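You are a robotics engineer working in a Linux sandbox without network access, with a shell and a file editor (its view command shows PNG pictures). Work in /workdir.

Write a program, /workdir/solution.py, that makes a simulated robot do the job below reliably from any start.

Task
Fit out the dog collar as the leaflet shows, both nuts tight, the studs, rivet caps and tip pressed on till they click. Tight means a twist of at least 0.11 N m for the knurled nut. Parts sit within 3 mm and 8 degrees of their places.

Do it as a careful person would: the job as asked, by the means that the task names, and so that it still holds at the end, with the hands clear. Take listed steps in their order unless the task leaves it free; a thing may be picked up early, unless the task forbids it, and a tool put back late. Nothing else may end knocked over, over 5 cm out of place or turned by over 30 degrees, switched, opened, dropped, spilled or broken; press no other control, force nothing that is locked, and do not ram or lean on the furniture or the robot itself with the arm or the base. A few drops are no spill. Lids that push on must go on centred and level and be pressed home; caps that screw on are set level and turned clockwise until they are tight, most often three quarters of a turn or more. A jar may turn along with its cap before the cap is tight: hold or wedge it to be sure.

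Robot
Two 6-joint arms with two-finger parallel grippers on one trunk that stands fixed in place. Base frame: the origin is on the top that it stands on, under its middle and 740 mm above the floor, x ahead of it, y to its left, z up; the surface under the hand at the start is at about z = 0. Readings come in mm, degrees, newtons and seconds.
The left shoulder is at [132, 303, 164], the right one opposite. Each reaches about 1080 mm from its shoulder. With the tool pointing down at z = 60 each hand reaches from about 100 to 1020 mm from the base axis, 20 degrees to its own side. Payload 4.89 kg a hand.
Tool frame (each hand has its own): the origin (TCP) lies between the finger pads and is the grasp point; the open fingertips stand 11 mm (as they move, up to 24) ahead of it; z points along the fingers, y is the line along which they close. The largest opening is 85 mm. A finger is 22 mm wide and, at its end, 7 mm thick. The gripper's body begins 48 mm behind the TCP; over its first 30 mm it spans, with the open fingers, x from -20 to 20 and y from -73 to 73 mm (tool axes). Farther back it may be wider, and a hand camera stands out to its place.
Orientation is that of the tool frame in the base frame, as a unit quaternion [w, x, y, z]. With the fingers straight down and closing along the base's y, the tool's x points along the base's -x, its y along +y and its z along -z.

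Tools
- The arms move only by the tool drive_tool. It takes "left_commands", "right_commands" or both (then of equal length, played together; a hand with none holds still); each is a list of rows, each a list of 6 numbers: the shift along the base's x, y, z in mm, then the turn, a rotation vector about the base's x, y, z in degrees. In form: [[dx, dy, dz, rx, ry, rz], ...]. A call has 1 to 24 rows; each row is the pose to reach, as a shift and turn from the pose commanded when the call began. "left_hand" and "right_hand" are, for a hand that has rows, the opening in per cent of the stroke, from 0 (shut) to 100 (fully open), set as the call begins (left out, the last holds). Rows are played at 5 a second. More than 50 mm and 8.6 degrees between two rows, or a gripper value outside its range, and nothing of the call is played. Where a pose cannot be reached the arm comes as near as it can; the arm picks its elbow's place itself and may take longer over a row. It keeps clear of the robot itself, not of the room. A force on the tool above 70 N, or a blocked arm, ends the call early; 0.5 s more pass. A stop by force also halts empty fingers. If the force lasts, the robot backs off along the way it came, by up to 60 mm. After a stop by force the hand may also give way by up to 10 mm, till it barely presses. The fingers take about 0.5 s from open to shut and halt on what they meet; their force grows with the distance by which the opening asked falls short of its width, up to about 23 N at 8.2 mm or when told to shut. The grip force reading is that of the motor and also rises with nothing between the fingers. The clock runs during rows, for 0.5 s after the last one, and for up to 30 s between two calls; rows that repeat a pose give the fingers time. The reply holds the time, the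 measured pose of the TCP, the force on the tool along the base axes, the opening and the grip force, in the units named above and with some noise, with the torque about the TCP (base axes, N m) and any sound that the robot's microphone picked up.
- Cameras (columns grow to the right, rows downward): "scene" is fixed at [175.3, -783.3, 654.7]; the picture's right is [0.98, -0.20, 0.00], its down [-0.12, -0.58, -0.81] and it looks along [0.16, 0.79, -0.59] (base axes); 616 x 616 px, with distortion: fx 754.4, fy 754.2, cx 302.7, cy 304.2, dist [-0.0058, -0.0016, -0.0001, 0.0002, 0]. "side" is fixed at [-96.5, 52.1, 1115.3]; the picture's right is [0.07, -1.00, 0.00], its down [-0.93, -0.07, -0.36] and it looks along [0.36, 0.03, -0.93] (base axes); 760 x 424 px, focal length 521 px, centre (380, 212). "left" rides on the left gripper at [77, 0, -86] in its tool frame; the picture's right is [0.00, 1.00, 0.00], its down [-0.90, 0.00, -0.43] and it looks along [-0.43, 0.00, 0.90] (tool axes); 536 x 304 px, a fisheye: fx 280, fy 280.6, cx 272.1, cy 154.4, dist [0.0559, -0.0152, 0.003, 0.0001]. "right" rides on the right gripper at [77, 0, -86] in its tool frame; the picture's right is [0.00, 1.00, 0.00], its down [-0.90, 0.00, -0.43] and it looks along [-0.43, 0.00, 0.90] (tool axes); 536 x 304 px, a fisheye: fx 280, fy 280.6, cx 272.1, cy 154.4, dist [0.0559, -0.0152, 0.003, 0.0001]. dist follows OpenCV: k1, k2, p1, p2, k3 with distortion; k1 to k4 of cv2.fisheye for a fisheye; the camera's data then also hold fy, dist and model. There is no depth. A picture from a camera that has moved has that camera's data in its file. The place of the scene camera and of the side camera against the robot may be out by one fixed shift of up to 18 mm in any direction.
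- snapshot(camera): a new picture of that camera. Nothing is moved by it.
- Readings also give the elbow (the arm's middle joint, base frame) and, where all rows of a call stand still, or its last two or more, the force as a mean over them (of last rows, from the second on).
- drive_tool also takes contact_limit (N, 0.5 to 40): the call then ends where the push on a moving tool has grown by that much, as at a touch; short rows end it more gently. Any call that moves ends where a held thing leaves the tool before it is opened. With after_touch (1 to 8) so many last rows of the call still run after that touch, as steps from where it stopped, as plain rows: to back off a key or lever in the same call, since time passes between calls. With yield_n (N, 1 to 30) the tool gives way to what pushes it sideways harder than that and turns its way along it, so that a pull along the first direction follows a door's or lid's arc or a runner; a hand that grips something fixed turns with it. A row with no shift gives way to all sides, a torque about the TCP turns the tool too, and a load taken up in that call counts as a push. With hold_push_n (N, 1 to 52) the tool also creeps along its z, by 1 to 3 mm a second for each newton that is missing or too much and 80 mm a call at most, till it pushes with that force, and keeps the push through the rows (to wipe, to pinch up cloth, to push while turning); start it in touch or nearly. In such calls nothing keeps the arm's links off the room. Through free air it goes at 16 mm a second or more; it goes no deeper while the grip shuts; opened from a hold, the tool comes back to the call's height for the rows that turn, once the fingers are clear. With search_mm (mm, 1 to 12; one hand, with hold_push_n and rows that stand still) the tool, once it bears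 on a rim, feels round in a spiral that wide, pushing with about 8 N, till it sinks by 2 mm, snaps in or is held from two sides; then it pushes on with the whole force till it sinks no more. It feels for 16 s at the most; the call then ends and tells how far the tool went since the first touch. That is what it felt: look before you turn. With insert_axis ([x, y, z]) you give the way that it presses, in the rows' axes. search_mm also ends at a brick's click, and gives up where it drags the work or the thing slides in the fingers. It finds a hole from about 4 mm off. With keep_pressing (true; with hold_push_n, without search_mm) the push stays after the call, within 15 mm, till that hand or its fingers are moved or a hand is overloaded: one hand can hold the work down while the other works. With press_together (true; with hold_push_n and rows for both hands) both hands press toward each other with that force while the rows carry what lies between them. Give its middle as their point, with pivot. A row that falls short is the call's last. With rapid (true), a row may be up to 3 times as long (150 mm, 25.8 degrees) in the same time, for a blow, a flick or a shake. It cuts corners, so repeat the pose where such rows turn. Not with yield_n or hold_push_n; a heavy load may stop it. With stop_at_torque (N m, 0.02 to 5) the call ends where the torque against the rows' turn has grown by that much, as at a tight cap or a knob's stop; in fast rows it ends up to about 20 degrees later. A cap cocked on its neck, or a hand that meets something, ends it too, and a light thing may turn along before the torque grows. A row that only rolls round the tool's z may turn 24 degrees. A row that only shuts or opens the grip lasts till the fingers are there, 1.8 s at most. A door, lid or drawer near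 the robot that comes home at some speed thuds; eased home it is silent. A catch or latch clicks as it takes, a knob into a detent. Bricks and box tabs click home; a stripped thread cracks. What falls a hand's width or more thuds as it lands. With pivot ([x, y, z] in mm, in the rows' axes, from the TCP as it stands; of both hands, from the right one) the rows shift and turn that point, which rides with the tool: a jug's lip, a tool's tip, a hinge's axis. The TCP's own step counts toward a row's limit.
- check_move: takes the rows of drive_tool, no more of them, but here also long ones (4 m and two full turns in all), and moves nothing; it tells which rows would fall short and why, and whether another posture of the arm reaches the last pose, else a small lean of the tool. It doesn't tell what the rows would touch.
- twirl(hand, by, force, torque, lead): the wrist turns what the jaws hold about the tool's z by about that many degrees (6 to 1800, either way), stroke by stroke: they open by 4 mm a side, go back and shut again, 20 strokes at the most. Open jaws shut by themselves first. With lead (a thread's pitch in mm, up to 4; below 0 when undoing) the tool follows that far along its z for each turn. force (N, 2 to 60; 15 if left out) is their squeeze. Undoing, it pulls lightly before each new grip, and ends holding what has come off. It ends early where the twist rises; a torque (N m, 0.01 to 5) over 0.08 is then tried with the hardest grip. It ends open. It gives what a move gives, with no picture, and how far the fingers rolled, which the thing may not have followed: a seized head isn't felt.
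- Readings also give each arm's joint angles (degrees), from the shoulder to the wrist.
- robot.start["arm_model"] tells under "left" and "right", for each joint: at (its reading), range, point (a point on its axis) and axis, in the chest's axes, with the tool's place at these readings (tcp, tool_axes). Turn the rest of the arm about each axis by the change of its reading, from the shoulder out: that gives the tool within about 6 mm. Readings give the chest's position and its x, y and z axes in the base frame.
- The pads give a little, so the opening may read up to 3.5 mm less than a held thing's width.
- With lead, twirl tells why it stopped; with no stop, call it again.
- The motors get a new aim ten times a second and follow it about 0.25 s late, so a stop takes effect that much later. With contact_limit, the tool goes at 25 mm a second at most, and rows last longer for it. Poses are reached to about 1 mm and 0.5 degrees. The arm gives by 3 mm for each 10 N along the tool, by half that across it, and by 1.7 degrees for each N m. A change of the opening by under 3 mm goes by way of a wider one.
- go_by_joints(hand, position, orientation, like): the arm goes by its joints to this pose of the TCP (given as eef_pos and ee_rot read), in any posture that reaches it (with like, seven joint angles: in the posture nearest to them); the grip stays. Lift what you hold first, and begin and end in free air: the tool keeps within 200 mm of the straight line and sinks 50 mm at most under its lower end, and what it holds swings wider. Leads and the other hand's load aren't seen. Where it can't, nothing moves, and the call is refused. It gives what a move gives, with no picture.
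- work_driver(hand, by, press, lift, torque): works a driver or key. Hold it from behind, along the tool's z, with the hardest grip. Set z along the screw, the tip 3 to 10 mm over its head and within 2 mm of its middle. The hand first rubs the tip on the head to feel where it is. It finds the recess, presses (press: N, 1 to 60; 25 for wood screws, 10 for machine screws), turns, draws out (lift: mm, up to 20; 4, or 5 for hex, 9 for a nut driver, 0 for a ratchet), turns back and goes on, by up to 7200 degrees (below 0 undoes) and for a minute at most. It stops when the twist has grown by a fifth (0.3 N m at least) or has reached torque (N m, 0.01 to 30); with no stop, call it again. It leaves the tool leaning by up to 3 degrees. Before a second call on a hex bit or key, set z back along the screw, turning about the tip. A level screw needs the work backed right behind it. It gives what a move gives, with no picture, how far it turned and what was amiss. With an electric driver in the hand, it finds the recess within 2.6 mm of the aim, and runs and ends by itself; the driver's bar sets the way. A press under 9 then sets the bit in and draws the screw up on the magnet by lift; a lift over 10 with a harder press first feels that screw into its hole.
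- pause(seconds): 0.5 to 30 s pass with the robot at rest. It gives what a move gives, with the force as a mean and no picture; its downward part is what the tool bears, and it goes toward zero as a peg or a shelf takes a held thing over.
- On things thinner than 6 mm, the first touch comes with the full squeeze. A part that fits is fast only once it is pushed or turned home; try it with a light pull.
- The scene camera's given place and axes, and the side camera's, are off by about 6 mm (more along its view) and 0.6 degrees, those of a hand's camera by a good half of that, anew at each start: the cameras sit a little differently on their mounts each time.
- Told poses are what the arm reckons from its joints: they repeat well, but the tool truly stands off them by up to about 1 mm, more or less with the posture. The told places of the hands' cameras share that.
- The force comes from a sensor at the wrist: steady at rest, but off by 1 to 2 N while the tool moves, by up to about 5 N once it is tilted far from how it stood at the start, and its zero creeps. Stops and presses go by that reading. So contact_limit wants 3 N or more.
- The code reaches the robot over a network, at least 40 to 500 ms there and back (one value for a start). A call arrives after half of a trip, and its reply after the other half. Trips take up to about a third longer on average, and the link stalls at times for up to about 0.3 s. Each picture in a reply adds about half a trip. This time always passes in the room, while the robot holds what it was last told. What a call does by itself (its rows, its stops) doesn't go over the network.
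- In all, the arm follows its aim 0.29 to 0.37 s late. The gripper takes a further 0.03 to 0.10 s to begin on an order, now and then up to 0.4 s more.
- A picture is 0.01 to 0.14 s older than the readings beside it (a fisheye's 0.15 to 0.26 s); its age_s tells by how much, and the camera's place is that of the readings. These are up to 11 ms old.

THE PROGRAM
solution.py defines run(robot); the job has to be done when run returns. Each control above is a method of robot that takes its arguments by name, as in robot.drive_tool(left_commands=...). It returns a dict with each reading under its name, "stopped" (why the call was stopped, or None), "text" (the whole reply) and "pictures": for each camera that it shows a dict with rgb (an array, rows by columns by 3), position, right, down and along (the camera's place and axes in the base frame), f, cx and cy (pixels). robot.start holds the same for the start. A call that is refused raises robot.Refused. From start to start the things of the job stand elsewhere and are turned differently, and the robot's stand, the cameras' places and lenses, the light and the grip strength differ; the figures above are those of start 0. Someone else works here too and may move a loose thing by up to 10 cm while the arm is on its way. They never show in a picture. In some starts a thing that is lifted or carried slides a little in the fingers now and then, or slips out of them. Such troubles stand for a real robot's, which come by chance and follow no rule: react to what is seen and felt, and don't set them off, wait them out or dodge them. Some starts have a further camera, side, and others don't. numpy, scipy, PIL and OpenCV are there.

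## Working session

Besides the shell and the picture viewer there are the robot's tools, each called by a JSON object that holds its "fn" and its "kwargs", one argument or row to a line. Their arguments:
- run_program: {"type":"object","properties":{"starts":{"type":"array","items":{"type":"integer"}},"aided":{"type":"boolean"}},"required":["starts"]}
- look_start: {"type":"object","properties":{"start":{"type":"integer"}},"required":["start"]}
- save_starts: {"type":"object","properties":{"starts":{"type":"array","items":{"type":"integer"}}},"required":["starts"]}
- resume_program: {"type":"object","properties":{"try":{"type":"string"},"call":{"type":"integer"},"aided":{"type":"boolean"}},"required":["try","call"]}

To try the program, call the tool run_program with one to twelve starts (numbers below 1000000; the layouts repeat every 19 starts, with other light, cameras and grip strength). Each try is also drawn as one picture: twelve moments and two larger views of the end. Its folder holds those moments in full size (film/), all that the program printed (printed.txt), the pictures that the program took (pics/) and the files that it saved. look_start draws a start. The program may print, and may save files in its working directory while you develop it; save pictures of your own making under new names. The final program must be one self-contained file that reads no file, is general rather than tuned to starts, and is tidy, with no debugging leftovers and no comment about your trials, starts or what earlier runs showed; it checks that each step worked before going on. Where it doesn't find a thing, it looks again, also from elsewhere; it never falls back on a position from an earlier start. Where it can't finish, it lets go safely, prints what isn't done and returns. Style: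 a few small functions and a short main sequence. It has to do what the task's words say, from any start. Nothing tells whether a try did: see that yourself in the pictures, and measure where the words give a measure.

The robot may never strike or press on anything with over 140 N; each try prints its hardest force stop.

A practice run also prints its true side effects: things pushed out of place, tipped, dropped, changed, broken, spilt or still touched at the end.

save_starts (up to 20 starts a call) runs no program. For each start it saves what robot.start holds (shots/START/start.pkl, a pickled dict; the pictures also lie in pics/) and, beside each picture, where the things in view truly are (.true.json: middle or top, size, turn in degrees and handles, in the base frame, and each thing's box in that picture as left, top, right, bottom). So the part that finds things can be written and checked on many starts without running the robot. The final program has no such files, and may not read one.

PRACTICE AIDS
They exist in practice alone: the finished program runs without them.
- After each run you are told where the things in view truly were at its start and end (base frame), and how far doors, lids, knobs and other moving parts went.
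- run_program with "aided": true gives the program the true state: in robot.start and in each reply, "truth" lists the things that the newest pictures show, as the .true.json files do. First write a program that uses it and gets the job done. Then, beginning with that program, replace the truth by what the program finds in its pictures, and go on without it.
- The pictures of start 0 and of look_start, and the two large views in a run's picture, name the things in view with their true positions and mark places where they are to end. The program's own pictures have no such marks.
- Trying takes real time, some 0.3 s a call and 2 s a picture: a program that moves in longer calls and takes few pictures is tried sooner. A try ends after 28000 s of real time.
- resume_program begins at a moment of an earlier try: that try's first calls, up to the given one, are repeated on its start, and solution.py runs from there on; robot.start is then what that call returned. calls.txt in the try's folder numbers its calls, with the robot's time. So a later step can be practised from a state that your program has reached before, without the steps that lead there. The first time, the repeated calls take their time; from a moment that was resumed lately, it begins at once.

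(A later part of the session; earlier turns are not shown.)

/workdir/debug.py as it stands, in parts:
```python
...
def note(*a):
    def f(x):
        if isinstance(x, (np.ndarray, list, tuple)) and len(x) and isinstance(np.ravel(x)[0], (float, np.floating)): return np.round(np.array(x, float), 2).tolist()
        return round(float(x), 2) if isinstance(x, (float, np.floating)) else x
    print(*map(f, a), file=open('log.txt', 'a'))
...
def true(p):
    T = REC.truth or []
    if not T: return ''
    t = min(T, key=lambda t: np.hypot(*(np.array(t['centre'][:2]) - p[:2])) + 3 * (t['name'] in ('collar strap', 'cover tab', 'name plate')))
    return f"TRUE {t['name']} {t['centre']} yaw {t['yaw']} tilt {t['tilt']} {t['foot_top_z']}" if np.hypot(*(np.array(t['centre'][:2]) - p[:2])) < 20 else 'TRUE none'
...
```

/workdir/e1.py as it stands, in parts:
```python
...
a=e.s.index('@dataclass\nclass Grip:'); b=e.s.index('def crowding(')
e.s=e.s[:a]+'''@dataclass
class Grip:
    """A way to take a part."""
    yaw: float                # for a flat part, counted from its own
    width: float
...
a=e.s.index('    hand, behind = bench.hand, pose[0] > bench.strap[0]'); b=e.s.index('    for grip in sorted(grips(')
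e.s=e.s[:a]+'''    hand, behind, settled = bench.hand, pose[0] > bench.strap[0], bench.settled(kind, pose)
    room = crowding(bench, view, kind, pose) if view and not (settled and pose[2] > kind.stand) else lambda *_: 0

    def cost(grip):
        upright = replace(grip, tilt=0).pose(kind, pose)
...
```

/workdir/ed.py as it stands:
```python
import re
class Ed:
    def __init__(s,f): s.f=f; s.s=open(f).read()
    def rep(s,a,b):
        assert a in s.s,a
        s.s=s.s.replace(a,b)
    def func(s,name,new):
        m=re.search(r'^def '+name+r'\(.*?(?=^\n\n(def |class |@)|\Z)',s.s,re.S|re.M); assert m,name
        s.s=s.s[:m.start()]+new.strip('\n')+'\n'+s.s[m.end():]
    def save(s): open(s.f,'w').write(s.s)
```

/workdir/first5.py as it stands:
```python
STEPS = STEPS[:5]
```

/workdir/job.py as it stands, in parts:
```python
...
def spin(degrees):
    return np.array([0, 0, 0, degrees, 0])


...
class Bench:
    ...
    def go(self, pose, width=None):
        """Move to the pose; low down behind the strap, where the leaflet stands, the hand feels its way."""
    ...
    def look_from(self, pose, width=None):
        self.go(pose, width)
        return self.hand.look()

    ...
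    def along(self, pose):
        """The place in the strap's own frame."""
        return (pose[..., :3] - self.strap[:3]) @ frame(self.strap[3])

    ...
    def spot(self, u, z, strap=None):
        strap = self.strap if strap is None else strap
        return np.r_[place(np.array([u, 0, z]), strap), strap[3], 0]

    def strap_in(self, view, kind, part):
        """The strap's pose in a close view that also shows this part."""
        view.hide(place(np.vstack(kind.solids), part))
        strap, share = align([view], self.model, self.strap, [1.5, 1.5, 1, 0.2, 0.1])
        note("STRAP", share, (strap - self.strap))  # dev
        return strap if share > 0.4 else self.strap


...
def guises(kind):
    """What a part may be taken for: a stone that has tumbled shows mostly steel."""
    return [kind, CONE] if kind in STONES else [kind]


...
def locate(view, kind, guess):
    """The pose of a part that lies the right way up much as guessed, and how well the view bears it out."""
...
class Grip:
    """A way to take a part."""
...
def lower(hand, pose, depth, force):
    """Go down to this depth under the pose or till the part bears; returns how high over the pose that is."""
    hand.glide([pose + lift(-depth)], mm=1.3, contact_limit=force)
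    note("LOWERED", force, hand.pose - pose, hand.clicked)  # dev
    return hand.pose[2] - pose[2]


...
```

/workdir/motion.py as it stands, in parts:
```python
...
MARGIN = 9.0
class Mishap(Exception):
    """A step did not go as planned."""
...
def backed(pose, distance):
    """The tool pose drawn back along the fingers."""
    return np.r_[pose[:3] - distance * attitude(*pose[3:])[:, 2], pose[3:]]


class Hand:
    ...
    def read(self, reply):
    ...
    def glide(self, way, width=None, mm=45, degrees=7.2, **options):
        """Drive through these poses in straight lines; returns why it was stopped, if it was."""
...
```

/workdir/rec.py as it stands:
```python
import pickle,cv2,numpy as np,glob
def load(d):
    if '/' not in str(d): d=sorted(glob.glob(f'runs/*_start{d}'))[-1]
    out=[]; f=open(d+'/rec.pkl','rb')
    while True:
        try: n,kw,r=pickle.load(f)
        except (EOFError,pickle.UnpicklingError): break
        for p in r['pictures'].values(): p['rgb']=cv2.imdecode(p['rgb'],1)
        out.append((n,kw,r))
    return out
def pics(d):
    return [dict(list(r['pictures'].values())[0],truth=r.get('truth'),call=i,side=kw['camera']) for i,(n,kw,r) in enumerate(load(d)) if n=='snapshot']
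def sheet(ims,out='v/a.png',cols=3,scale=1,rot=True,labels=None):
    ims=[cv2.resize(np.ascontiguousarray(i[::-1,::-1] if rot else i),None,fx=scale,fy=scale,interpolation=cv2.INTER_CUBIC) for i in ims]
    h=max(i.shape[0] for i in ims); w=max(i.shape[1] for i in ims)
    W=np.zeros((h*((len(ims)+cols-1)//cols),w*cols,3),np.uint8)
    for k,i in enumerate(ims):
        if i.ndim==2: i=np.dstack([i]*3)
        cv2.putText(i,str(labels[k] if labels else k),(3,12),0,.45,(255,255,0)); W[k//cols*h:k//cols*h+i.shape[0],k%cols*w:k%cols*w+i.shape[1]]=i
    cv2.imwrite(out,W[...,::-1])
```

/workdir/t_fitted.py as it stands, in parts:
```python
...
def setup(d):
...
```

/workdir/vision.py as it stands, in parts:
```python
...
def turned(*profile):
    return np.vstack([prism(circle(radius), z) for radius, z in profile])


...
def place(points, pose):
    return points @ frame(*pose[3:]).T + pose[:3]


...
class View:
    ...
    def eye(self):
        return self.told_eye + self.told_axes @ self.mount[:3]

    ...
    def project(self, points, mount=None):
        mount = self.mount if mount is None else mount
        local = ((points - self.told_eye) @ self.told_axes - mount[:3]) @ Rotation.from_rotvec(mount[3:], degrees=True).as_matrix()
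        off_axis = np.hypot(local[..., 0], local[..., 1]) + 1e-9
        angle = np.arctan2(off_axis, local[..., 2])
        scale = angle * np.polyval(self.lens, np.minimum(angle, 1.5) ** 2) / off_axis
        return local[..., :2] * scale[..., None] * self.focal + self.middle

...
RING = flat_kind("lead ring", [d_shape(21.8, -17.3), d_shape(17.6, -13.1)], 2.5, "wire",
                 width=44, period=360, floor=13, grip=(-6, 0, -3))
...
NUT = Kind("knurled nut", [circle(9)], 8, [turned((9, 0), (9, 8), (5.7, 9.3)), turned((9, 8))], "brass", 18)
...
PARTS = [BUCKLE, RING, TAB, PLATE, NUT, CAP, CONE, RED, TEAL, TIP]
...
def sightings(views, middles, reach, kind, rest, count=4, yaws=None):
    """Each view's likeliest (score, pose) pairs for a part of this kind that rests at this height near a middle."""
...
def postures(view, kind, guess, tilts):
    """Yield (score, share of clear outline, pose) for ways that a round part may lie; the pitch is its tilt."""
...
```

{"fn": "run_program", "kwargs": {
  "starts": [13,15,16,43],
  "aided": true
}}

```text
start 13: the program ran to its end; ended at 566 s after 295 calls; force stops 0; side effects: none; picture: runs/040_start13/film.png
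truly, at the start (base frame, mm): buckle middle [161.0, 285.0, 16.0], turned -95.0 degrees; lead ring middle [155.0, 221.0, 16.0], turned -95.0 degrees; cover tab middle [176.0, 141.0, 16.0], turned -95.0 degrees; name plate middle [120.0, 147.0, 15.0], turned -95.0 degrees; knurled nut middle [353.0, 84.0, 5.0], turned 143.0 degrees; rivet cap middle [392.0, 293.0, 5.0], turned -87.0 degrees; knurled nut middle [382.0, 202.0, 5.0], turned -7.0 degrees; rivet cap middle [227.0, 408.0, 5.0], turned -75.0 degrees; stone stud middle [83.0, -19.0, 7.0], turned 144.0 degrees; cone stud middle [403.0, 36.0, 9.0], turned 9.0 degrees; stone stud middle [183.0, -84.0, 7.0], turned -31.0 degrees; stone stud middle [403.0, 112.0, 7.0], turned -126.0 degrees; cone stud middle [59.0, 147.0, 9.0], turned -114.0 degrees; stone stud middle [166.0, 29.0, 7.0], turned 41.0 degrees; strap tip middle [190.0, -24.0, 5.0], turned -20.0 degrees; pattern card middle [494.0, 620.0, 76.0], turned -90.0 degrees
truly, at the end (base frame, mm): buckle middle [295.0, 288.0, 20.0], turned -90.0 degrees; lead ring middle [295.0, 177.0, 20.0], turned -90.0 degrees; cover tab middle [294.0, 232.0, 25.0], turned -90.0 degrees; name plate middle [120.0, 147.0, 15.0], turned -95.0 degrees; knurled nut middle [295.0, 210.0, 33.0], turned 58.0 degrees; rivet cap middle [392.0, 293.0, 5.0], turned -87.0 degrees; knurled nut middle [295.0, 254.0, 33.0], turned 112.0 degrees; rivet cap middle [227.0, 408.0, 5.0], turned -75.0 degrees; stone stud middle [83.0, -19.0, 7.0], turned 144.0 degrees; cone stud middle [403.0, 36.0, 9.0], turned 9.0 degrees; stone stud middle [183.0, -84.0, 7.0], turned -31.0 degrees; stone stud middle [403.0, 112.0, 7.0], turned -126.0 degrees; cone stud middle [59.0, 147.0, 9.0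], turned -114.0 degrees; stone stud middle [165.0, 29.0, 7.0], turned 41.0 degrees; strap tip middle [190.0, -24.0, 5.0], turned -20.0 degrees; collar strap middle [295.0, 47.0, 22.0], turned -90.0 degrees
real 520 from 10:44:46

start 15: the program ran to its end; ended at 567 s after 305 calls; force stops 0; side effects: none; picture: runs/040_start15/film.png
truly, at the start (base frame, mm): buckle middle [277.0, 79.0, 16.0], turned -89.0 degrees; lead ring middle [278.0, 15.0, 16.0], turned -89.0 degrees; cover tab middle [307.0, -62.0, 16.0], turned -89.0 degrees; name plate middle [251.0, -63.0, 15.0], turned -89.0 degrees; knurled nut middle [407.0, 201.0, 5.0], turned 83.0 degrees; rivet cap middle [196.0, 62.0, 5.0], turned -123.0 degrees; knurled nut middle [254.0, 190.0, 5.0], turned 119.0 degrees; rivet cap middle [136.0, -147.0, 5.0], turned 140.0 degrees; stone stud middle [298.0, -360.0, 7.0], turned 156.0 degrees; cone stud middle [244.0, -226.0, 9.0], turned 2.0 degrees; stone stud middle [222.0, -273.0, 7.0], turned -119.0 degrees; stone stud middle [177.0, -403.0, 7.0], turned -95.0 degrees; cone stud middle [156.0, -46.0, 9.0], turned -78.0 degrees; stone stud middle [293.0, -215.0, 7.0], turned -87.0 degrees; strap tip middle [111.0, -301.0, 5.0], turned -106.0 degrees; leaflet middle [582.0, -478.0, 133.0], turned -90.0 degrees
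truly, at the end (base frame, mm): buckle middle [395.0, 88.0, 20.0], turned -91.0 degrees; lead ring middle [394.0, -23.0, 20.0], turned -90.0 degrees; cover tab middle [394.0, 32.0, 25.0], turned -90.0 degrees; name plate middle [251.0, -63.0, 15.0], turned -89.0 degrees; knurled nut middle [395.0, 54.0, 33.0], turned 125.0 degrees; rivet cap middle [196.0, 62.0, 5.0], turned -123.0 degrees; knurled nut middle [395.0, 10.0, 33.0], turned -133.0 degrees; rivet cap middle [136.0, -147.0, 5.0], turned 140.0 degrees; stone stud middle [298.0, -360.0, 7.0], turned 156.0 degrees; cone stud middle [244.0, -226.0, 9.0], turned 2.0 degrees; stone stud middle [222.0, -273.0, 7.0], turned -119.0 degrees; stone stud middle [177.0, -403.0, 7.0], turned -95.0 degrees; cone stud middle [156.0, -46.0, 9.0], turned -78.0 degrees; stone stud middle [293.0, -215.0, 7.0], turned -87.0 degrees; strap tip middle [111.0, -301.0, 5.0], turned -106.0 degrees; parts rest middle [278.0, -3.0, 7.0], turned -89.0 degrees
real 523 from 10:44:47

start 16: the program ran to its end; ended at 597 s after 297 calls; force stops 0; side effects: none; picture: runs/040_start16/film.png
truly, at the start (base frame, mm): buckle middle [270.0, 222.0, 16.0], turned -90.0 degrees; lead ring middle [270.0, 158.0, 16.0], turned -90.0 degrees; cover tab middle [298.0, 80.0, 16.0], turned -90.0 degrees; name plate middle [242.0, 80.0, 15.0], turned -90.0 degrees; knurled nut middle [480.0, 6.0, 5.0], turned -31.0 degrees; rivet cap middle [114.0, 66.0, 5.0], turned -3.0 degrees; knurled nut middle [492.0, -124.0, 5.0], turned 74.0 degrees; rivet cap middle [474.0, 80.0, 5.0], turned 35.0 degrees; stone stud middle [480.0, -196.0, 7.0], turned 125.0 degrees; cone stud middle [521.0, 80.0, 9.0], turned 67.0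 degrees; stone stud middle [177.0, -106.0, 7.0], turned 161.0 degrees; stone stud middle [237.0, -86.0, 7.0], turned 47.0 degrees; cone stud middle [253.0, -257.0, 9.0], turned 55.0 degrees; stone stud middle [134.0, -127.0, 7.0], turned 136.0 degrees; strap tip middle [322.0, -388.0, 5.0], turned 73.0 degrees; leaflet middle [623.0, -309.0, 133.0], turned -92.0 degrees
truly, at the end (base frame, mm): buckle middle [396.0, 188.0, 20.0], turned -90.0 degrees; lead ring middle [395.0, 77.0, 20.0], turned -91.0 degrees; cover tab middle [395.0, 132.0, 25.0], turned -90.0 degrees; name plate middle [242.0, 80.0, 15.0], turned -90.0 degrees; knurled nut middle [395.0, 154.0, 33.0], turned 83.0 degrees; rivet cap middle [114.0, 66.0, 5.0], turned -3.0 degrees; knurled nut middle [395.0, 110.0, 33.0], turned -172.0 degrees; rivet cap middle [474.0, 80.0, 5.0], turned 35.0 degrees; stone stud middle [480.0, -196.0, 7.0], turned 125.0 degrees; cone stud middle [521.0, 80.0, 9.0], turned 67.0 degrees; stone stud middle [177.0, -106.0, 7.0], turned 161.0 degrees; stone stud middle [237.0, -86.0, 7.0], turned 47.0 degrees; cone stud middle [253.0, -257.0, 9.0], turned 55.0 degrees; stone stud middle [134.0, -127.0, 7.0], turned 136.0 degrees; strap tip middle [322.0, -388.0, 5.0], turned 73.0 degrees; collar strap middle [395.0, -53.0, 22.0], turned -90.0 degrees
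real 520 from 10:44:46

start 43: the program ran to its end; ended at 481 s after 249 calls; force stops 0; side effects: none; picture: runs/040_start43/film.png
truly, at the start (base frame, mm): buckle middle [187.0, 289.0, 16.0], turned -90.0 degrees; lead ring middle [187.0, 225.0, 16.0], turned -90.0 degrees; cover tab middle [215.0, 147.0, 16.0], turned -90.0 degrees; name plate middle [159.0, 147.0, 15.0], turned -90.0 degrees; knurled nut middle [105.0, 259.0, 5.0], turned -9.0 degrees; rivet cap middle [214.0, -50.0, 5.0], turned -87.0 degrees; knurled nut middle [164.0, -65.0, 5.0], turned -146.0 degrees; rivet cap middle [26.0, -94.0, 5.0], turned -34.0 degrees; stone stud middle [99.0, 221.0, 7.0], turned 52.0 degrees; cone stud middle [35.0, 99.0, 9.0], turned 36.0 degrees; stone stud middle [385.0, 131.0, 7.0], turned -50.0 degrees; stone stud middle [108.0, 34.0, 7.0], turned 95.0 degrees; cone stud middle [361.0, 26.0, 9.0], turned -122.0 degrees; stone stud middle [59.0, 279.0, 7.0], turned -106.0 degrees; strap tip middle [76.0, -66.0, 5.0], turned -143.0 degrees; pattern card middle [494.0, 620.0, 76.0], turned -90.0 degrees
truly, at the end (base frame, mm): buckle middle [295.0, 288.0, 20.0], turned -90.0 degrees; lead ring middle [294.0, 177.0, 20.0], turned -90.0 degrees; cover tab middle [295.0, 233.0, 25.0], turned -90.0 degrees; name plate middle [159.0, 147.0, 15.0], turned -90.0 degrees; knurled nut middle [295.0, 254.0, 33.0], turned 98.0 degrees; rivet cap middle [214.0, -50.0, 5.0], turned -87.0 degrees; knurled nut middle [295.0, 210.0, 33.0], turned -42.0 degrees; rivet cap middle [26.0, -94.0, 5.0], turned -34.0 degrees; stone stud middle [99.0, 221.0, 7.0], turned 52.0 degrees; cone stud middle [35.0, 99.0, 9.0], turned 36.0 degrees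; stone stud middle [385.0, 131.0, 7.0], turned -50.0 degrees; stone stud middle [108.0, 34.0, 7.0], turned 95.0 degrees; cone stud middle [361.0, 26.0, 9.0], turned -122.0 degrees; stone stud middle [59.0, 279.0, 7.0], turned -106.0 degrees; strap tip middle [76.0, -66.0, 5.0], turned -143.0 degrees; collar strap middle [295.0, 47.0, 22.0], turned -90.0 degrees
real 459 from 10:44:47
```

```bash
cd /workdir && for d in runs/040_*; do echo $d; grep "^SQUARE" $d/log.txt | sed 's/tilt.*\[\[/[[/' | cut -c8-170; done; grep -m1 -A14 "^SQUARE" runs/040_start13/log.txt | cut -c1-150; grep -A9 "^SQUARE lead ring 0" runs/040_start13/log.txt | tail -10 | cut -c1-150
```

```text
runs/040_start13
buckle 0 0.63 [1.58, -0.0, 0.03] [296.05, 287.07, 16.9, -90.09, 0.0] TRUE buckle [297.0, 288.0, 20.0] yaw -90.0 tilt 0 [17.0, 22.0] []
buckle 1 0.63 [0.33, -0.31, 0.01] [295.85, 286.89, 16.95, -90.08, 0.0] TRUE buckle [295.0, 288.0, 20.0] yaw -89.0 tilt 0 [17.0, 22.0] []
lead ring 0 0.55 [-0.16, -1.46, -2.02] [295.74, 178.07, 17.21, -90.05, 0.0] TRUE lead ring [295.0, 177.0, 20.0] yaw -90.0 [[295.0, 47.0, 22.0]]
lead ring 1 0.55 [0.61, -1.54, 1.93] [295.92, 178.15, 16.89, -89.99, 0.0] TRUE lead ring [295.0, 177.0, 20.0] yaw -90.0 [[295.0, 47.0, 22.0]]
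buckle 0 0.63 [-0.33, -0.48, -0.05] [295.55, 287.07, 17.2, -90.02, 0.0] TRUE buckle [294.0, 288.0, 20.0] yaw -90.0 tilt 0 [17.0, 22.0] []
buckle 1 0.62 [0.12, -0.56, -0.06] [295.58, 287.15, 17.08, -90.01, 0.0] TRUE buckle [295.0, 288.0, 20.0] yaw -90.0 tilt 0 [17.0, 22.0] []
lead ring 0 0.56 [-0.89, -2.01, -2.1] [295.53, 178.15, 17.24, -89.97, 0.0] TRUE lead ring [294.0, 177.0, 20.0] yaw -90.0 [[295.0, 47.0, 22.0]]
lead ring 1 0.56 [0.81, -2.44, 1.88] [295.72, 178.09, 17.23, -89.95, 0.0] TRUE lead ring [295.0, 177.0, 20.0] yaw -90.0 [[295.0, 47.0, 22.0]]
runs/040_start15
buckle 0 0.63 [-0.6, 0.48, 0.04] [394.92, 87.94, 16.41, -90.0, 0.0] TRUE buckle [394.0, 88.0, 20.0] yaw -90.0 tilt 0 [17.0, 22.0] []
buckle 1 0.61 [-0.03, -0.09, 2.01] [394.81, 88.05, 16.4, -89.97, 0.0] TRUE buckle [395.0, 88.0, 20.0] yaw -89.0 tilt 0 [17.0, 22.0] []
lead ring 0 0.55 [-0.59, -1.22, 0.04] [394.54, -20.82, 17.75, -90.0, 0.0] TRUE lead ring [394.0, -22.0, 20.0] yaw -90.0 [[395.0, -153.0, 22.0]]
lead ring 1 0.55 [0.26, -1.6, 0.03] [394.6, -20.89, 17.74, -89.99, 0.0] TRUE lead ring [395.0, -22.0, 20.0] yaw -90.0 [[395.0, -153.0, 22.0]]
buckle 0 0.6 [-1.39, -0.97, -0.06] [394.8, 88.01, 17.06, -89.9, 0.0] TRUE buckle [393.0, 88.0, 20.0] yaw -90.0 tilt 0 [17.0, 22.0] []
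buckle 1 0.6 [0.1, -0.43, -0.06] [394.69, 87.94, 16.78, -89.9, 0.0] TRUE buckle [395.0, 88.0, 20.0] yaw -91.0 tilt 0 [17.0, 22.0] []
lead ring 0 0.55 [-0.42, -1.69, 0.06] [394.83, -21.25, 17.64, -90.02, 0.0] TRUE lead ring [394.0, -23.0, 20.0] yaw -90.0 [[394.0, -153.0, 22.0]]
lead ring 1 0.57 [0.1, -1.84, 0.08] [394.76, -21.1, 17.51, -90.04, 0.0] TRUE lead ring [394.0, -23.0, 20.0] yaw -90.0 [[394.0, -153.0, 22.0]]
runs/040_start16
buckle 0 0.66 [-1.0, 0.18, -0.03] [394.98, 188.0, 17.29, -89.89, 0.0] TRUE buckle [394.0, 188.0, 20.0] yaw -90.0 tilt 0 [17.0, 22.0] []
buckle 1 0.65 [-0.02, 0.2, -0.02] [394.98, 187.98, 17.05, -89.89, 0.0] TRUE buckle [395.0, 188.0, 20.0] yaw -90.0 tilt 0 [17.0, 22.0] []
lead ring 0 0.55 [-0.21, -1.54, 0.13] [394.84, 79.23, 17.56, -90.05, 0.0] TRUE lead ring [395.0, 78.0, 20.0] yaw -90.0 [[395.0, -53.0, 22.0]]
lead ring 1 0.54 [0.8, -1.77, 0.14] [394.81, 79.46, 17.48, -90.06, 0.0] TRUE lead ring [395.0, 77.0, 20.0] yaw -90.0 [[395.0, -53.0, 22.0]]
buckle 0 0.62 [0.66, -0.06, 0.02] [395.3, 188.24, 17.4, -89.94, 0.0] TRUE buckle [396.0, 188.0, 20.0] yaw -90.0 tilt 0 [17.0, 22.0] []
buckle 1 0.65 [0.28, -0.43, -0.0] [395.18, 188.61, 17.61, -89.91, 0.0] TRUE buckle [396.0, 188.0, 20.0] yaw -90.0 tilt 0 [17.0, 22.0] []
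lead ring 0 0.55 [0.66, -1.14, -1.78] [394.96, 79.33, 17.38, -90.14, 0.0] TRUE lead ring [396.0, 78.0, 20.0] yaw -91.0 [[395.0, -53.0, 22.0]]
lead ring 1 0.55 [0.14, -1.48, -1.78] [394.98, 79.18, 17.63, -90.14, 0.0] TRUE lead ring [395.0, 77.0, 20.0] yaw -91.0 [[395.0, -53.0, 22.0]]
runs/040_start43
buckle 0 0.61 [0.16, 0.43, 0.07] [294.91, 288.85, 18.0, -90.03, 0.0] TRUE buckle [296.0, 289.0, 20.0] yaw -90.0 tilt 0 [17.0, 22.0] []
buckle 1 0.63 [-0.72, 0.59, 0.1] [294.83, 289.16, 17.79, -90.07, 0.0] TRUE buckle [295.0, 289.0, 20.0] yaw -90.0 tilt 0 [17.0, 22.0] []
lead ring 0 0.5 [-0.16, -0.78, -1.85] [294.35, 178.62, 17.92, -90.12, 0.0] TRUE lead ring [295.0, 179.0, 20.0] yaw -90.0 [[295.0, 48.0, 22.0]]
lead ring 1 0.53 [-0.84, -0.17, -1.85] [294.54, 178.48, 18.04, -90.12, 0.0] TRUE lead ring [294.0, 179.0, 20.0] yaw -90.0 [[295.0, 48.0, 22.0]]
buckle 0 0.59 [-1.72, -0.89, -0.01] [294.39, 288.24, 17.64, -89.96, 0.0] TRUE buckle [294.0, 288.0, 20.0] yaw -90.0 tilt 0 [17.0, 22.0] []
buckle 1 0.61 [-0.5, -0.62, 0.06] [294.62, 288.45, 17.76, -90.03, 0.0] TRUE buckle [295.0, 288.0, 20.0] yaw -90.0 tilt 0 [17.0, 22.0] []
lead ring 0 0.58 [-1.88, -1.61, -1.86] [294.17, 178.5, 17.6, -90.11, 0.0] TRUE lead ring [293.0, 177.0, 20.0] yaw -91.0 [[295.0, 47.0, 22.0]]
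lead ring 1 0.59 [-0.51, -1.77, -1.91] [294.22, 178.66, 17.44, -90.06, 0.0] TRUE lead ring [294.0, 177.0, 20.0] yaw -90.0 [[295.0, 47.0, 22.0]]
SQUARE buckle 0 0.63 [1.58, -0.0, 0.03] [296.05, 287.07, 16.9, -90.09, 0.0] TRUE buckle [297.0, 288.0, 20.0] yaw -90.0 tilt 0 [17.0, 22.0] []
  #157 300.5 22 r [296.1, 287.3, 38.1] -89 F [0.2, 0.0, -0.1] Mz 0.01 w 56.2 0.1 
LOWERED 5 [0.05, 0.23, 1.09, 0.58, 0.0] False
  #158 302.0 1 r [296.1, 286.9, 38.5] -90 F [-0.4, 2.7, 0.2] Mz -0.04 w 43.9 12.3 
  #159 303.2 1 r [296.3, 286.7, 38.3] -90 F [-0.1, 0.3, 0.3] Mz 0.01 w 53.3 0.1 
  #160 304.8 4 r [295.6, 287.5, 65.1] -90 F [0.1, 0.0, 0.1] Mz 0.01 w 56.5 0.1 
  #161 picture 30
STRAP 0.61 [-0.39, -1.15, 0.01, -0.01, -0.01]
SQUARE buckle 1 0.63 [0.33, -0.31, 0.01] [295.85, 286.89, 16.95, -90.08, 0.0] TRUE buckle [295.0, 288.0, 20.0] yaw -89.0 tilt 0 [17.0, 22.0] []
  #162 310.6 24 r [239.9, 200.8, 71.9] 62 F [-0.1, 0.1, -0.3] Mz 0.01 w 56.5 0.0 
  #163 313.0 8 r [296.6, 183.8, 63.3] 90 F [0.1, -0.2, 0.3] Mz 0.0 w 56.5 0.0 
  #164 picture 31
STRAP 0.73 [-0.27, 0.05, 0.09, 0.02, 0.05]
SQUARE lead ring 0 0.55 [-0.16, -1.46, -2.02] [295.74, 178.07, 17.21, -90.05, 0.0] TRUE lead ring [295.0, 177.0, 20.0] yaw -90.0 tilt 0 [17.0, 22.0] [
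  #165 318.5 22 r [295.6, 183.6, 37.6] 90 F [-0.2, 0.0, 0.1] Mz 0.02 w 56.5 0.0 
SQUARE lead ring 0 0.56 [-0.89, -2.01, -2.1] [295.53, 178.15, 17.24, -89.97, 0.0] TRUE lead ring [294.0, 177.0, 20.0] yaw -90.0 tilt 0 [17.0, 22.0] [[
  #289 556.8 22 r [295.7, 183.9, 37.5] 90 F [-0.3, -0.3, -0.1] Mz 0.0 w 56.5 0.1 
LOWERED 5 [0.18, -0.25, 1.35, 0.14, -0.16] False
  #290 557.9 1 r [295.8, 184.0, 37.6] 90 F [-0.3, -0.5, 2.5] Mz 0.01 w 43.9 11.5 
  #291 559.1 1 r [295.7, 183.9, 37.3] 90 F [-0.3, -0.3, 0.1] Mz 0.01 w 53.3 0.1 
  #292 560.6 4 r [295.7, 183.7, 64.0] 90 F [-0.7, 0.1, -0.2] Mz -0.01 w 56.5 0.1 
  #293 picture 49
STRAP 0.63 [-0.07, 0.06, 0.2, 0.12, 0.02]
SQUARE lead ring 1 0.56 [0.81, -2.44, 1.88] [295.72, 178.09, 17.23, -89.95, 0.0] TRUE lead ring [295.0, 177.0, 20.0] yaw -90.0 tilt 0 [17.0, 22.0] [[2
  #294 565.5 19 r [329.8, -0.6, 249.8] 0 F [-0.5, -0.3, -0.4] Mz 0.01 w 56.5 0.0 
```

```bash
cd /workdir && python3 - <<'EOF'
from ed import Ed
e=Ed('job.py')
e.func('square_up','''
def square_up(bench, kind, u, z):
    """Centre the buckle or the ring between the fingers; they wander in their grooves while a nut is turned."""
    hand, grip = bench.hand, Grip(180 * (kind is RING), kind.width)
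    for _ in range(4):
        view = bench.look_from(backed(grip.pose(kind, bench.spot(u, z)), 28), grip.width + MARGIN + 3)
        pose, _ = locate(view, kind, bench.spot(u, z))
        due = bench.spot(u, z, bench.strap_in(view, kind, pose))
        note("SQUARE", kind.name, _, (pose - due)[[0, 1, 3]], due, true(due))  # dev
        if abs(bench.along(pose)[1] - bench.along(due)[1]) < 1.1:
            return
        if lower(hand, grip.pose(kind, due), -1, 5) < 3:
            hand.grip(grip.width - 6)
            hand.grip(grip.width + MARGIN)
    print(f"The {kind.name} may be off its place.")
''')
e.save()
EOF
cat > dropw.py <<'EOF'
_aim = aim_at_seat
_done = set()
def aim_at_seat(bench, u, z):
    hand = bench.hand; hold, kind = hand.hold, hand.hold.kind
    rng = np.random.default_rng(int(abs(bench.strap[0] * 1e5 + u)))
    if kind is NUT and u not in _done:
        _done.add(u)
        bench.go(np.r_[bench.spot((-243 if u == -205 else -122) + rng.uniform(-6, 6), 72)[:3] + (rng.uniform(-9, 9), 0, 0), rng.uniform(0, 90), 0])
        hand.hold = None; hand.slips.append(hand.pose); hand.grip(hand.width + 11); hand.glide([hand.aim])
        raise Mishap("slipped on purpose")
    return _aim(bench, u, z)
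def tighten(hand):
    return bool(hand.glide([hand.aim - spin(170)], degrees=23)) or True
ATTEMPTS = 6
EOF
./build.sh vision.py motion.py job.py first5.py dropw.py debug.py
```

```text
1377 /workdir/solution.py
```

{"fn": "run_program", "kwargs": {
  "starts": [1,2,3,4],
  "aided": true
}}

```text
start 1: the program ran to its end; ended at 523 s after 291 calls; force stops 0; side effects: none; picture: runs/041_start1/film.png
truly, at the start (base frame, mm): buckle middle [178.0, 252.0, 16.0], turned -83.0 degrees; lead ring middle [185.0, 188.0, 16.0], turned -83.0 degrees; cover tab middle [222.0, 114.0, 16.0], turned -83.0 degrees; name plate middle [167.0, 107.0, 15.0], turned -83.0 degrees; knurled nut middle [409.0, 20.0, 5.0], turned -71.0 degrees; rivet cap middle [467.0, 152.0, 5.0], turned 19.0 degrees; knurled nut middle [280.0, 38.0, 5.0], turned -177.0 degrees; rivet cap middle [434.0, 192.0, 5.0], turned 159.0 degrees; stone stud middle [277.0, -6.0, 7.0], turned 71.0 degrees; cone stud middle [183.0, -62.0, 9.0], turned 38.0 degrees; stone stud middle [227.0, -139.0, 7.0], turned -173.0 degrees; stone stud middle [467.0, 19.0, 7.0], turned 36.0 degrees; cone stud middle [152.0, -292.0, 9.0], turned -23.0 degrees; stone stud middle [397.0, -81.0, 7.0], turned 162.0 degrees; strap tip middle [262.0, -320.0, 5.0], turned 1.0 degrees; leaflet middle [533.0, -274.0, 133.0], turned -89.0 degrees
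truly, at the end (base frame, mm): buckle middle [345.0, 289.0, 20.0], turned -89.0 degrees; lead ring middle [344.0, 180.0, 20.0], turned -90.0 degrees; cover tab middle [345.0, 234.0, 25.0], turned -92.0 degrees; name plate middle [167.0, 107.0, 15.0], turned -83.0 degrees; knurled nut middle [345.0, 211.0, 37.0], turned -105.0 degrees; rivet cap middle [467.0, 152.0, 5.0], turned 19.0 degrees; knurled nut middle [345.0, 255.0, 37.0], turned 118.0 degrees; rivet cap middle [434.0, 192.0, 5.0], turned 159.0 degrees; stone stud middle [277.0, -6.0, 7.0], turned 71.0 degrees; cone stud middle [183.0, -62.0, 9.0], turned 38.0 degrees; stone stud middle [227.0, -139.0, 7.0], turned -173.0 degrees; stone stud middle [467.0, 19.0, 7.0], turned 36.0 degrees; cone stud middle [152.0, -292.0, 9.0], turned -23.0 degrees; stone stud middle [397.0, -81.0, 7.0], turned 162.0 degrees; strap tip middle [262.0, -320.0, 5.0], turned 1.0 degrees; collar strap middle [345.0, 48.0, 22.0], turned -90.0 degrees
real 392 from 10:55:03

start 2: the program ran to its end; ended at 1145 s after 532 calls; force stops 0; side effects: none; picture: runs/041_start2/film.png
truly, at the start (base frame, mm): buckle middle [280.0, 205.0, 16.0], turned -105.0 degrees; lead ring middle [263.0, 143.0, 16.0], turned -105.0 degrees; cover tab middle [269.0, 61.0, 16.0], turned -105.0 degrees; name plate middle [215.0, 75.0, 15.0], turned -105.0 degrees; knurled nut middle [516.0, 44.0, 5.0], turned 174.0 degrees; rivet cap middle [495.0, -77.0, 5.0], turned 171.0 degrees; knurled nut middle [311.0, -66.0, 5.0], turned 137.0 degrees; rivet cap middle [317.0, -139.0, 5.0], turned -93.0 degrees; stone stud middle [497.0, -10.0, 7.0], turned 116.0 degrees; cone stud middle [255.0, -124.0, 9.0], turned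 169.0 degrees; stone stud middle [296.0, -430.0, 7.0], turned -58.0 degrees; stone stud middle [220.0, -31.0, 7.0], turned 95.0 degrees; cone stud middle [253.0, -55.0, 9.0], turned -44.0 degrees; stone stud middle [171.0, -360.0, 7.0], turned 15.0 degrees; strap tip middle [323.0, -37.0, 5.0], turned -149.0 degrees; leaflet middle [567.0, -381.0, 133.0], turned -89.0 degrees
truly, at the end (base frame, mm): buckle middle [393.0, 190.0, 20.0], turned -90.0 degrees; lead ring middle [394.0, 80.0, 20.0], turned -89.0 degrees; cover tab middle [395.0, 133.0, 25.0], turned -90.0 degrees; name plate middle [215.0, 75.0, 15.0], turned -105.0 degrees; knurled nut middle [395.0, 155.0, 37.0], turned 109.0 degrees; rivet cap middle [495.0, -77.0, 5.0], turned 171.0 degrees; knurled nut middle [384.0, 198.0, 24.0], turned 44.0 degrees; rivet cap middle [317.0, -139.0, 5.0], turned -93.0 degrees; stone stud middle [497.0, -10.0, 7.0], turned 116.0 degrees; cone stud middle [255.0, -124.0, 9.0], turned 169.0 degrees; stone stud middle [296.0, -430.0, 7.0], turned -58.0 degrees; stone stud middle [220.0, -31.0, 7.0], turned 95.0 degrees; cone stud middle [253.0, -55.0, 9.0], turned -44.0 degrees; stone stud middle [171.0, -360.0, 7.0], turned 15.0 degrees; strap tip middle [318.0, -60.0, 5.0], turned -135.0 degrees; collar strap middle [395.0, -52.0, 22.0], turned -90.0 degrees
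Stopped: the knurled nut could not be fitted. Not fitted: knurled nut
real 801 from 10:55:02

start 3: the program ran to its end; ended at 1006 s after 591 calls; force stops 0; side effects: none; picture: runs/041_start3/film.png
truly, at the start (base frame, mm): buckle middle [275.0, 302.0, 16.0], turned -90.0 degrees; lead ring middle [275.0, 238.0, 16.0], turned -90.0 degrees; cover tab middle [303.0, 160.0, 16.0], turned -90.0 degrees; name plate middle [247.0, 160.0, 15.0], turned -90.0 degrees; knurled nut middle [472.0, 63.0, 5.0], turned -121.0 degrees; rivet cap middle [112.0, -34.0, 5.0], turned -141.0 degrees; knurled nut middle [310.0, 52.0, 5.0], turned -92.0 degrees; rivet cap middle [169.0, 354.0, 5.0], turned -133.0 degrees; stone stud middle [273.0, -139.0, 7.0], turned 95.0 degrees; cone stud middle [340.0, -336.0, 9.0], turned 19.0 degrees; stone stud middle [487.0, -2.0, 7.0], turned -14.0 degrees; stone stud middle [449.0, -25.0, 7.0], turned -78.0 degrees; cone stud middle [184.0, 64.0, 9.0], turned -71.0 degrees; stone stud middle [219.0, 74.0, 7.0], turned -28.0 degrees; strap tip middle [174.0, -238.0, 5.0], turned 64.0 degrees; leaflet middle [581.0, -283.0, 133.0], turned -83.0 degrees
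truly, at the end (base frame, mm): buckle middle [396.0, 289.0, 20.0], turned -90.0 degrees; lead ring middle [395.0, 179.0, 20.0], turned -90.0 degrees; cover tab middle [395.0, 233.0, 25.0], turned -90.0 degrees; name plate middle [337.0, 117.0, 2.0], turned -81.0 degrees; knurled nut middle [395.0, 211.0, 37.0], turned 90.0 degrees; rivet cap middle [112.0, -34.0, 5.0], turned -141.0 degrees; knurled nut middle [395.0, 255.0, 37.0], turned 159.0 degrees; rivet cap middle [169.0, 354.0, 5.0], turned -133.0 degrees; stone stud middle [273.0, -139.0, 7.0], turned 95.0 degrees; cone stud middle [340.0, -336.0, 9.0], turned 19.0 degrees; stone stud middle [487.0, -2.0, 7.0], turned -14.0 degrees; stone stud middle [449.0, -25.0, 7.0], turned -78.0 degrees; cone stud middle [184.0, 64.0, 9.0], turned -71.0 degrees; stone stud middle [219.0, 74.0, 7.0], turned -28.0 degrees; strap tip middle [174.0, -238.0, 5.0], turned 64.0 degrees; collar strap middle [395.0, 48.0, 22.0], turned -90.0 degrees
real 745 from 10:55:02

start 4: the program ran to its end; ended at 585 s after 313 calls; force stops 0; side effects: none; picture: runs/041_start4/film.png
truly, at the start (base frame, mm): buckle middle [260.0, 152.0, 16.0], turned -89.0 degrees; lead ring middle [261.0, 88.0, 16.0], turned -89.0 degrees; cover tab middle [291.0, 11.0, 16.0], turned -89.0 degrees; name plate middle [235.0, 10.0, 15.0], turned -89.0 degrees; knurled nut middle [440.0, 215.0, 5.0], turned -37.0 degrees; rivet cap middle [464.0, 14.0, 5.0], turned 30.0 degrees; knurled nut middle [482.0, 176.0, 5.0], turned -59.0 degrees; rivet cap middle [231.0, -286.0, 5.0], turned 69.0 degrees; stone stud middle [486.0, -177.0, 7.0], turned -104.0 degrees; cone stud middle [137.0, -148.0, 9.0], turned 71.0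 degrees; stone stud middle [195.0, -432.0, 7.0], turned -45.0 degrees; stone stud middle [232.0, -216.0, 7.0], turned 66.0 degrees; cone stud middle [140.0, -202.0, 9.0], turned 3.0 degrees; stone stud middle [226.0, -173.0, 7.0], turned -115.0 degrees; strap tip middle [279.0, -134.0, 5.0], turned 96.0 degrees; leaflet middle [615.0, -460.0, 133.0], turned -90.0 degrees
truly, at the end (base frame, mm): buckle middle [394.0, 88.0, 20.0], turned -90.0 degrees; lead ring middle [395.0, -22.0, 20.0], turned -90.0 degrees; cover tab middle [395.0, 32.0, 25.0], turned -90.0 degrees; name plate middle [235.0, 10.0, 15.0], turned -89.0 degrees; knurled nut middle [395.0, 55.0, 37.0], turned -103.0 degrees; rivet cap middle [464.0, 14.0, 5.0], turned 30.0 degrees; knurled nut middle [395.0, 11.0, 37.0], turned 152.0 degrees; rivet cap middle [231.0, -286.0, 5.0], turned 69.0 degrees; stone stud middle [486.0, -177.0, 7.0], turned -104.0 degrees; cone stud middle [137.0, -148.0, 9.0], turned 71.0 degrees; stone stud middle [195.0, -432.0, 7.0], turned -45.0 degrees; stone stud middle [232.0, -216.0, 7.0], turned 66.0 degrees; cone stud middle [140.0, -202.0, 9.0], turned 3.0 degrees; stone stud middle [226.0, -173.0, 7.0], turned -115.0 degrees; strap tip middle [279.0, -134.0, 5.0], turned 96.0 degrees; parts rest middle [262.0, 70.0, 7.0], turned -89.0 degrees
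real 404 from 10:55:02
```

```bash
cd /workdir && for s in 1 2 3 4; do echo "== $s"; awk '/^===== knurled/{f=1} f' runs/041_start$s/log.txt | grep -E "^(=====|DROPPED|LOCATE|PICK FAILED|MISHAP|ROOM|SEATED)" | sed 's/knurled nut/nut/g; s/tilt.*\[.*$//' | cut -c1-135 | head -$([ $s = 2 -o $s = 3 ] && echo 48 || echo 16); done
```

```text
== 1
===== nut -205
LOCATE nut 0.76 [409.15, 19.9, 0.0, 0.0, 0.0] TRUE nut [409.0, 20.0, 5.0] yaw -71.0 
LOCATE nut 0.77 [409.43, 20.06, 0.0, 0.0, 0.0] TRUE nut [409.0, 20.0, 5.0] yaw -71.0 
MISHAP slipped on purpose
DROPPED nut [339.8, 296.7, 72.4] [337.0, 295.0, 24.0] 
===== nut -205
LOCATE nut 0.87 [280.43, 38.37, 0.0, 0.0, 0.0] TRUE nut [280.0, 38.0, 5.0] yaw -177.0 
LOCATE nut 0.84 [280.25, 38.54, 0.0, 0.0, 0.0] TRUE nut [280.0, 38.0, 5.0] yaw -177.0 
SEATED nut True 0.73 [1.88, -1.31, -0.06] [344.63, 255.77, 27.18, -89.96, 0.0] TRUE nut [345.0, 255.0, 37.0] yaw 118.0 
===== nut -161
LOCATE nut 0.53 [335.62, 292.52, 19.0, 0.0, 0.0] TRUE nut [336.0, 296.0, 24.0] yaw -45.0 
LOCATE nut 0.54 [334.95, 293.23, 19.0, 223.88, 140.0] TRUE nut [336.0, 296.0, 24.0] yaw -45.0 
===== nut -161
ROOM 50.0 [222.0, 14.0]
LOCATE nut 0.89 [224.81, 14.1, 0.0, 0.0, 0.0] TRUE nut [224.0, 14.0, 5.0] yaw -88.0 
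LOCATE nut 0.83 [224.66, 14.29, 0.0, 0.0, 0.0] TRUE nut [224.0, 14.0, 5.0] yaw -88.0 
== 2
===== nut -205
LOCATE nut 0.84 [311.02, -67.05, 0.0, 0.0, 0.0] TRUE nut [311.0, -66.0, 5.0] yaw 137.0 
LOCATE nut 0.85 [311.43, -66.4, 0.0, 0.0, 0.0] TRUE nut [311.0, -66.0, 5.0] yaw 137.0 
MISHAP slipped on purpose
DROPPED nut [391.6, 192.1, 72.1] [385.0, 193.0, 23.0] 
===== nut -205
LOCATE nut 0.88 [515.36, 42.85, 0.0, 0.0, 0.0] TRUE nut [516.0, 44.0, 5.0] yaw 174.0 
LOCATE nut 0.88 [515.92, 43.1, 0.0, 0.0, 0.0] TRUE nut [516.0, 44.0, 5.0] yaw 174.0 
SEATED nut True 0.65 [1.97, -1.68, 0.03] [394.44, 154.42, 27.8, -90.13, 0.0] TRUE nut [395.0, 155.0, 37.0] yaw 109.0 
===== nut -161
PICK FAILED no nut is there [384.65, 192.37, 19.0, 0.0, 0.0]
PICK FAILED no nut is there [278.39, 84.42, 5.0, 0.0, 0.0]
PICK FAILED no nut is there [402.9, 194.63, 19.0, 0.0, 0.0]
LOCATE nut 0.37 [272.06, 85.44, 13.0, 0.0, 0.0] TRUE none
LOCATE nut 0.36 [273.16, 85.12, 13.0, 165.68, 118.0] TRUE none
PICK FAILED no nut is there [279.42, 84.82, 13.0, 0.0, 0.0]
LOCATE nut 0.54 [260.47, 134.19, 5.0, 0.0, 0.0] TRUE parts rest [258.0, 126.0, 7.0] yaw -105.0 
LOCATE nut 0.31 [258.63, 128.28, 5.0, 75.97, 90.0] TRUE parts rest [258.0, 126.0, 7.0] yaw -105.0 
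PICK FAILED no nut is there [259.44, 133.41, 5.0, 0.0, 0.0]
LOCATE nut 0.35 [259.51, 138.36, 13.0, 0.0, 0.0] TRUE parts rest [258.0, 126.0, 7.0] yaw -105.0 
LOCATE nut 0.34 [253.04, 137.74, 13.0, 165.96, 90.0] TRUE parts rest [258.0, 126.0, 7.0] yaw -105.0 
PICK FAILED no nut is there [261.55, 137.99, 13.0, 0.0, 0.0]
MISHAP no nut was found
===== nut -161
PICK FAILED no nut is there [385.56, 192.14, 19.0, 0.0, 0.0]
PICK FAILED no nut is there [402.48, 188.92, 19.0, 0.0, 0.0]
LOCATE nut 0.42 [260.28, 134.87, 5.0, 0.0, 0.0] TRUE parts rest [258.0, 126.0, 7.0] yaw -105.0 
LOCATE nut 0.33 [258.83, 130.38, 5.0, 262.47, 90.0] TRUE parts rest [258.0, 126.0, 7.0] yaw -105.0 
PICK FAILED no nut is there [260.26, 132.92, 5.0, 0.0, 0.0]
PICK FAILED no nut is there [276.2, 84.61, 5.0, 0.0, 0.0]
LOCATE nut 0.34 [259.88, 137.82, 13.0, 0.0, 0.0] TRUE parts rest [258.0, 126.0, 7.0] yaw -105.0 
LOCATE nut 0.32 [256.21, 136.02, 13.0, 0.0, 0.0] TRUE parts rest [258.0, 126.0, 7.0] yaw -105.0 
PICK FAILED no nut is there [261.44, 137.78, 13.0, 0.0, 0.0]
LOCATE nut 0.34 [271.75, 85.54, 13.0, 0.0, 0.0] TRUE none
LOCATE nut 0.36 [273.27, 94.19, 13.0, 77.42, 90.0] TRUE none
PICK FAILED no nut is there [277.25, 83.81, 13.0, 0.0, 0.0]
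MISHAP no nut was found
===== nut -161
PICK FAILED no nut is there [385.62, 191.25, 19.0, 0.0, 0.0]
LOCATE nut 0.76 [386.1, 192.58, 19.0, 0.0, 0.0] TRUE nut [386.0, 194.0, 23.0] yaw 15.0 
LOCATE nut 0.68 [384.08, 191.61, 19.0, 261.75, 118.0] TRUE nut [386.0, 194.0, 23.0] yaw 15.0 
MISHAP the part slipped out of the fingers
DROPPED nut [385.6, 187.1, 52.0] [384.0, 198.0, 24.0] 
===== nut -161
PICK FAILED no nut is there [401.61, 200.0, 19.0, 0.0, 0.0]
PICK FAILED no nut is there [380.21, 197.75, 19.0, 0.0, 0.0]
PICK FAILED no nut is there [381.71, 183.95, 19.0, 0.0, 0.0]
LOCATE nut 0.46 [260.36, 135.1, 5.0, 0.0, 0.0] TRUE parts rest [258.0, 126.0, 7.0] yaw -105.0 
== 3
===== nut -205
LOCATE nut 0.83 [472.29, 62.55, 0.0, 0.0, 0.0] TRUE nut [472.0, 63.0, 5.0] yaw -121.0 
LOCATE nut 0.88 [472.94, 62.67, 0.0, 0.0, 0.0] TRUE nut [472.0, 63.0, 5.0] yaw -121.0 
MISHAP slipped on purpose
DROPPED nut [389.7, 287.9, 71.9] [387.0, 290.0, 27.0] 
===== nut -205
LOCATE nut 0.88 [310.58, 52.37, 0.0, 0.0, 0.0] TRUE nut [310.0, 52.0, 5.0] yaw -92.0 
LOCATE nut 0.83 [310.82, 52.7, 0.0, 0.0, 0.0] TRUE nut [310.0, 52.0, 5.0] yaw -92.0 
SEATED nut True 0.64 [2.45, -1.33, 0.16] [395.99, 254.63, 27.77, -90.26, 0.0] TRUE nut [396.0, 255.0, 37.0] yaw 159.0 
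===== nut -161
LOCATE nut 0.6 [384.96, 290.16, 19.0, 0.0, 0.0] TRUE nut [388.0, 291.0, 25.0] yaw -89.0 
LOCATE nut 0.58 [389.1, 288.72, 19.0, 0.0, 0.0] TRUE nut [388.0, 291.0, 25.0] yaw -89.0 
PICK FAILED no nut is there [388.97, 291.76, 19.0, 0.0, 0.0]
PICK FAILED no nut is there [303.93, 190.52, 13.0, 0.0, 0.0]
PICK FAILED no nut is there [405.26, 292.75, 19.0, 0.0, 0.0]
LOCATE nut 0.4 [304.1, 132.65, 5.0, 0.0, 0.0] TRUE none
LOCATE nut 0.26 [302.72, 124.06, 5.0, 0.0, 0.0] TRUE none
PICK FAILED no nut is there [302.29, 134.0, 5.0, 0.0, 0.0]
PICK FAILED no nut is there [303.88, 191.7, 5.0, 0.0, 0.0]
LOCATE nut 0.29 [303.04, 135.81, 13.0, 0.0, 0.0] TRUE none
LOCATE nut 0.22 [302.44, 129.37, 13.0, 0.0, 0.0] TRUE none
PICK FAILED no nut is there [303.52, 133.22, 13.0, 0.0, 0.0]
PICK FAILED no nut is there [291.51, 114.04, 0.0, 0.0, 0.0]
PICK FAILED no nut is there [220.07, 74.64, 0.0, 0.0, 0.0]
LOCATE nut 0.41 [303.27, 191.54, 13.0, 0.0, 0.0] TRUE none
LOCATE nut 0.43 [306.96, 193.4, 13.0, 1.55, 90.0] TRUE none
PICK FAILED no nut is there [304.51, 183.22, 13.0, 0.0, 0.0]
LOCATE nut 0.36 [304.31, 186.38, 5.0, 0.0, 0.0] TRUE none
LOCATE nut 0.45 [302.44, 191.95, 5.0, 89.85, 118.0] TRUE none
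===== nut -161
ROOM 50.0 [176.0, 164.0]
PICK FAILED no nut is there [176.0, 164.0, 0.0, 230.0, 0.0]
PICK FAILED no nut is there [209.09, 223.21, 0.0, 0.0, 0.0]
PICK FAILED no nut is there [267.78, 181.9, 0.0, 0.0, 0.0]
PICK FAILED no nut is there [250.89, 169.92, 13.0, 0.0, 0.0]
PICK FAILED no nut is there [343.39, 84.39, 0.0, 0.0, 0.0]
PICK FAILED no nut is there [336.2, 149.12, 0.0, 0.0, 0.0]
PICK FAILED no nut is there [249.22, 166.8, 5.0, 0.0, 0.0]
PICK FAILED no nut is there [220.34, 74.19, 0.0, 0.0, 0.0]
PICK FAILED no nut is there [80.57, 65.21, 0.0, 0.0, 0.0]
PICK FAILED no nut is there [267.41, 173.45, 5.0, 0.0, 0.0]
PICK FAILED no nut is there [131.78, 3.33, 0.0, 0.0, 0.0]
LOCATE nut 0.56 [385.07, 290.03, 19.0, 0.0, 0.0] TRUE nut [388.0, 291.0, 25.0] yaw -89.0 
LOCATE nut 0.62 [388.82, 291.55, 19.0, 90.35, 90.0] TRUE nut [388.0, 291.0, 25.0] yaw -89.0 
===== nut -161
ROOM 50.0 [306.0, 286.0]
ROOM 50.0 [306.0, 250.0]
ROOM 52.0 [282.0, 80.0]
== 4
===== nut -205
LOCATE nut 0.83 [481.92, 176.11, 0.0, 0.0, 0.0] TRUE nut [482.0, 176.0, 5.0] yaw -59.0 
LOCATE nut 0.88 [482.3, 176.03, 0.0, 0.0, 0.0] TRUE nut [482.0, 176.0, 5.0] yaw -59.0 
MISHAP slipped on purpose
DROPPED nut [390.3, 90.0, 72.0] [335.0, 105.0, 5.0] 
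===== nut -205
LOCATE nut 0.93 [335.02, 105.36, 0.0, 0.0, 0.0] TRUE nut [335.0, 105.0, 5.0] yaw 54.0 
LOCATE nut 0.68 [335.48, 104.52, 0.0, 0.0, 180.0] TRUE nut [335.0, 105.0, 5.0] yaw 54.0 
===== nut -205
ROOM 50.33 [356.0, 198.0]
ROOM 51.13 [332.0, 226.0]
ROOM 50.39 [382.0, 222.0]
ROOM 50.0 [290.0, 230.0]
ROOM 52.0 [358.0, 250.0]
ROOM 50.0 [162.0, 104.0]
PICK FAILED no nut is there [162.0, 104.0, 0.0, 230.0, 0.0]
```

```bash
cd /workdir && cat > t_gate.py <<'EOF'
import sys,glob; A=sys.argv[1:]; sys.argv=['x']
exec(open('/workdir/t_fitted.py').read().split("if __name__")[0])
ims=[];labs=[]
for d in A:
    bench,mk,refs,L=setup(d); pic=None; last=None
    for i,l in enumerate(L):
        m=re.match(r'  #(\d+) picture (\d+)',l)
        if m: pic=int(m[2])
        if l.startswith('LOCATE'):
            kind=[k for k in PARTS if l[7:].startswith(k.name)][0]; pose=np.array(ast.literal_eval(re.findall(r'\[.*?\]',l)[0]))
            if kind.period or pose[2]==0: continue
            v=mk(pic)
            if v.eye[2]-pose[2]>170: continue
            s,mid=max((sightings([v],[pose],12,g,pose[2],1)[0] for g in guises(kind)),key=lambda s:s[0])
            sc,sh,p=max(postures(v,kind,mid,(0,90,118,140,180)),key=lambda f:f[0])
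            t=re.search(r'TRUE (\w+ ?\w*)',l); t=t[1] if t else '?'
            c,r=v.project(pose[:3]+(0,0,5)); ims.append(cv2.resize(cv2.getRectSubPix(v.rgb,(100,100),(float(c),float(r))),(200,200),interpolation=cv2.INTER_CUBIC)); labs.append(f'{t[:6]} {s:.2f} {sh:.2f} {sc-sh:.2f}')
sheet(ims[:42],'v/a.png',7,rot=False,labels=labs); print(len(ims))
EOF
python3 t_gate.py runs/041_start1 runs/041_start3 runs/041_start4 runs/041_start2
```

```text
26
```

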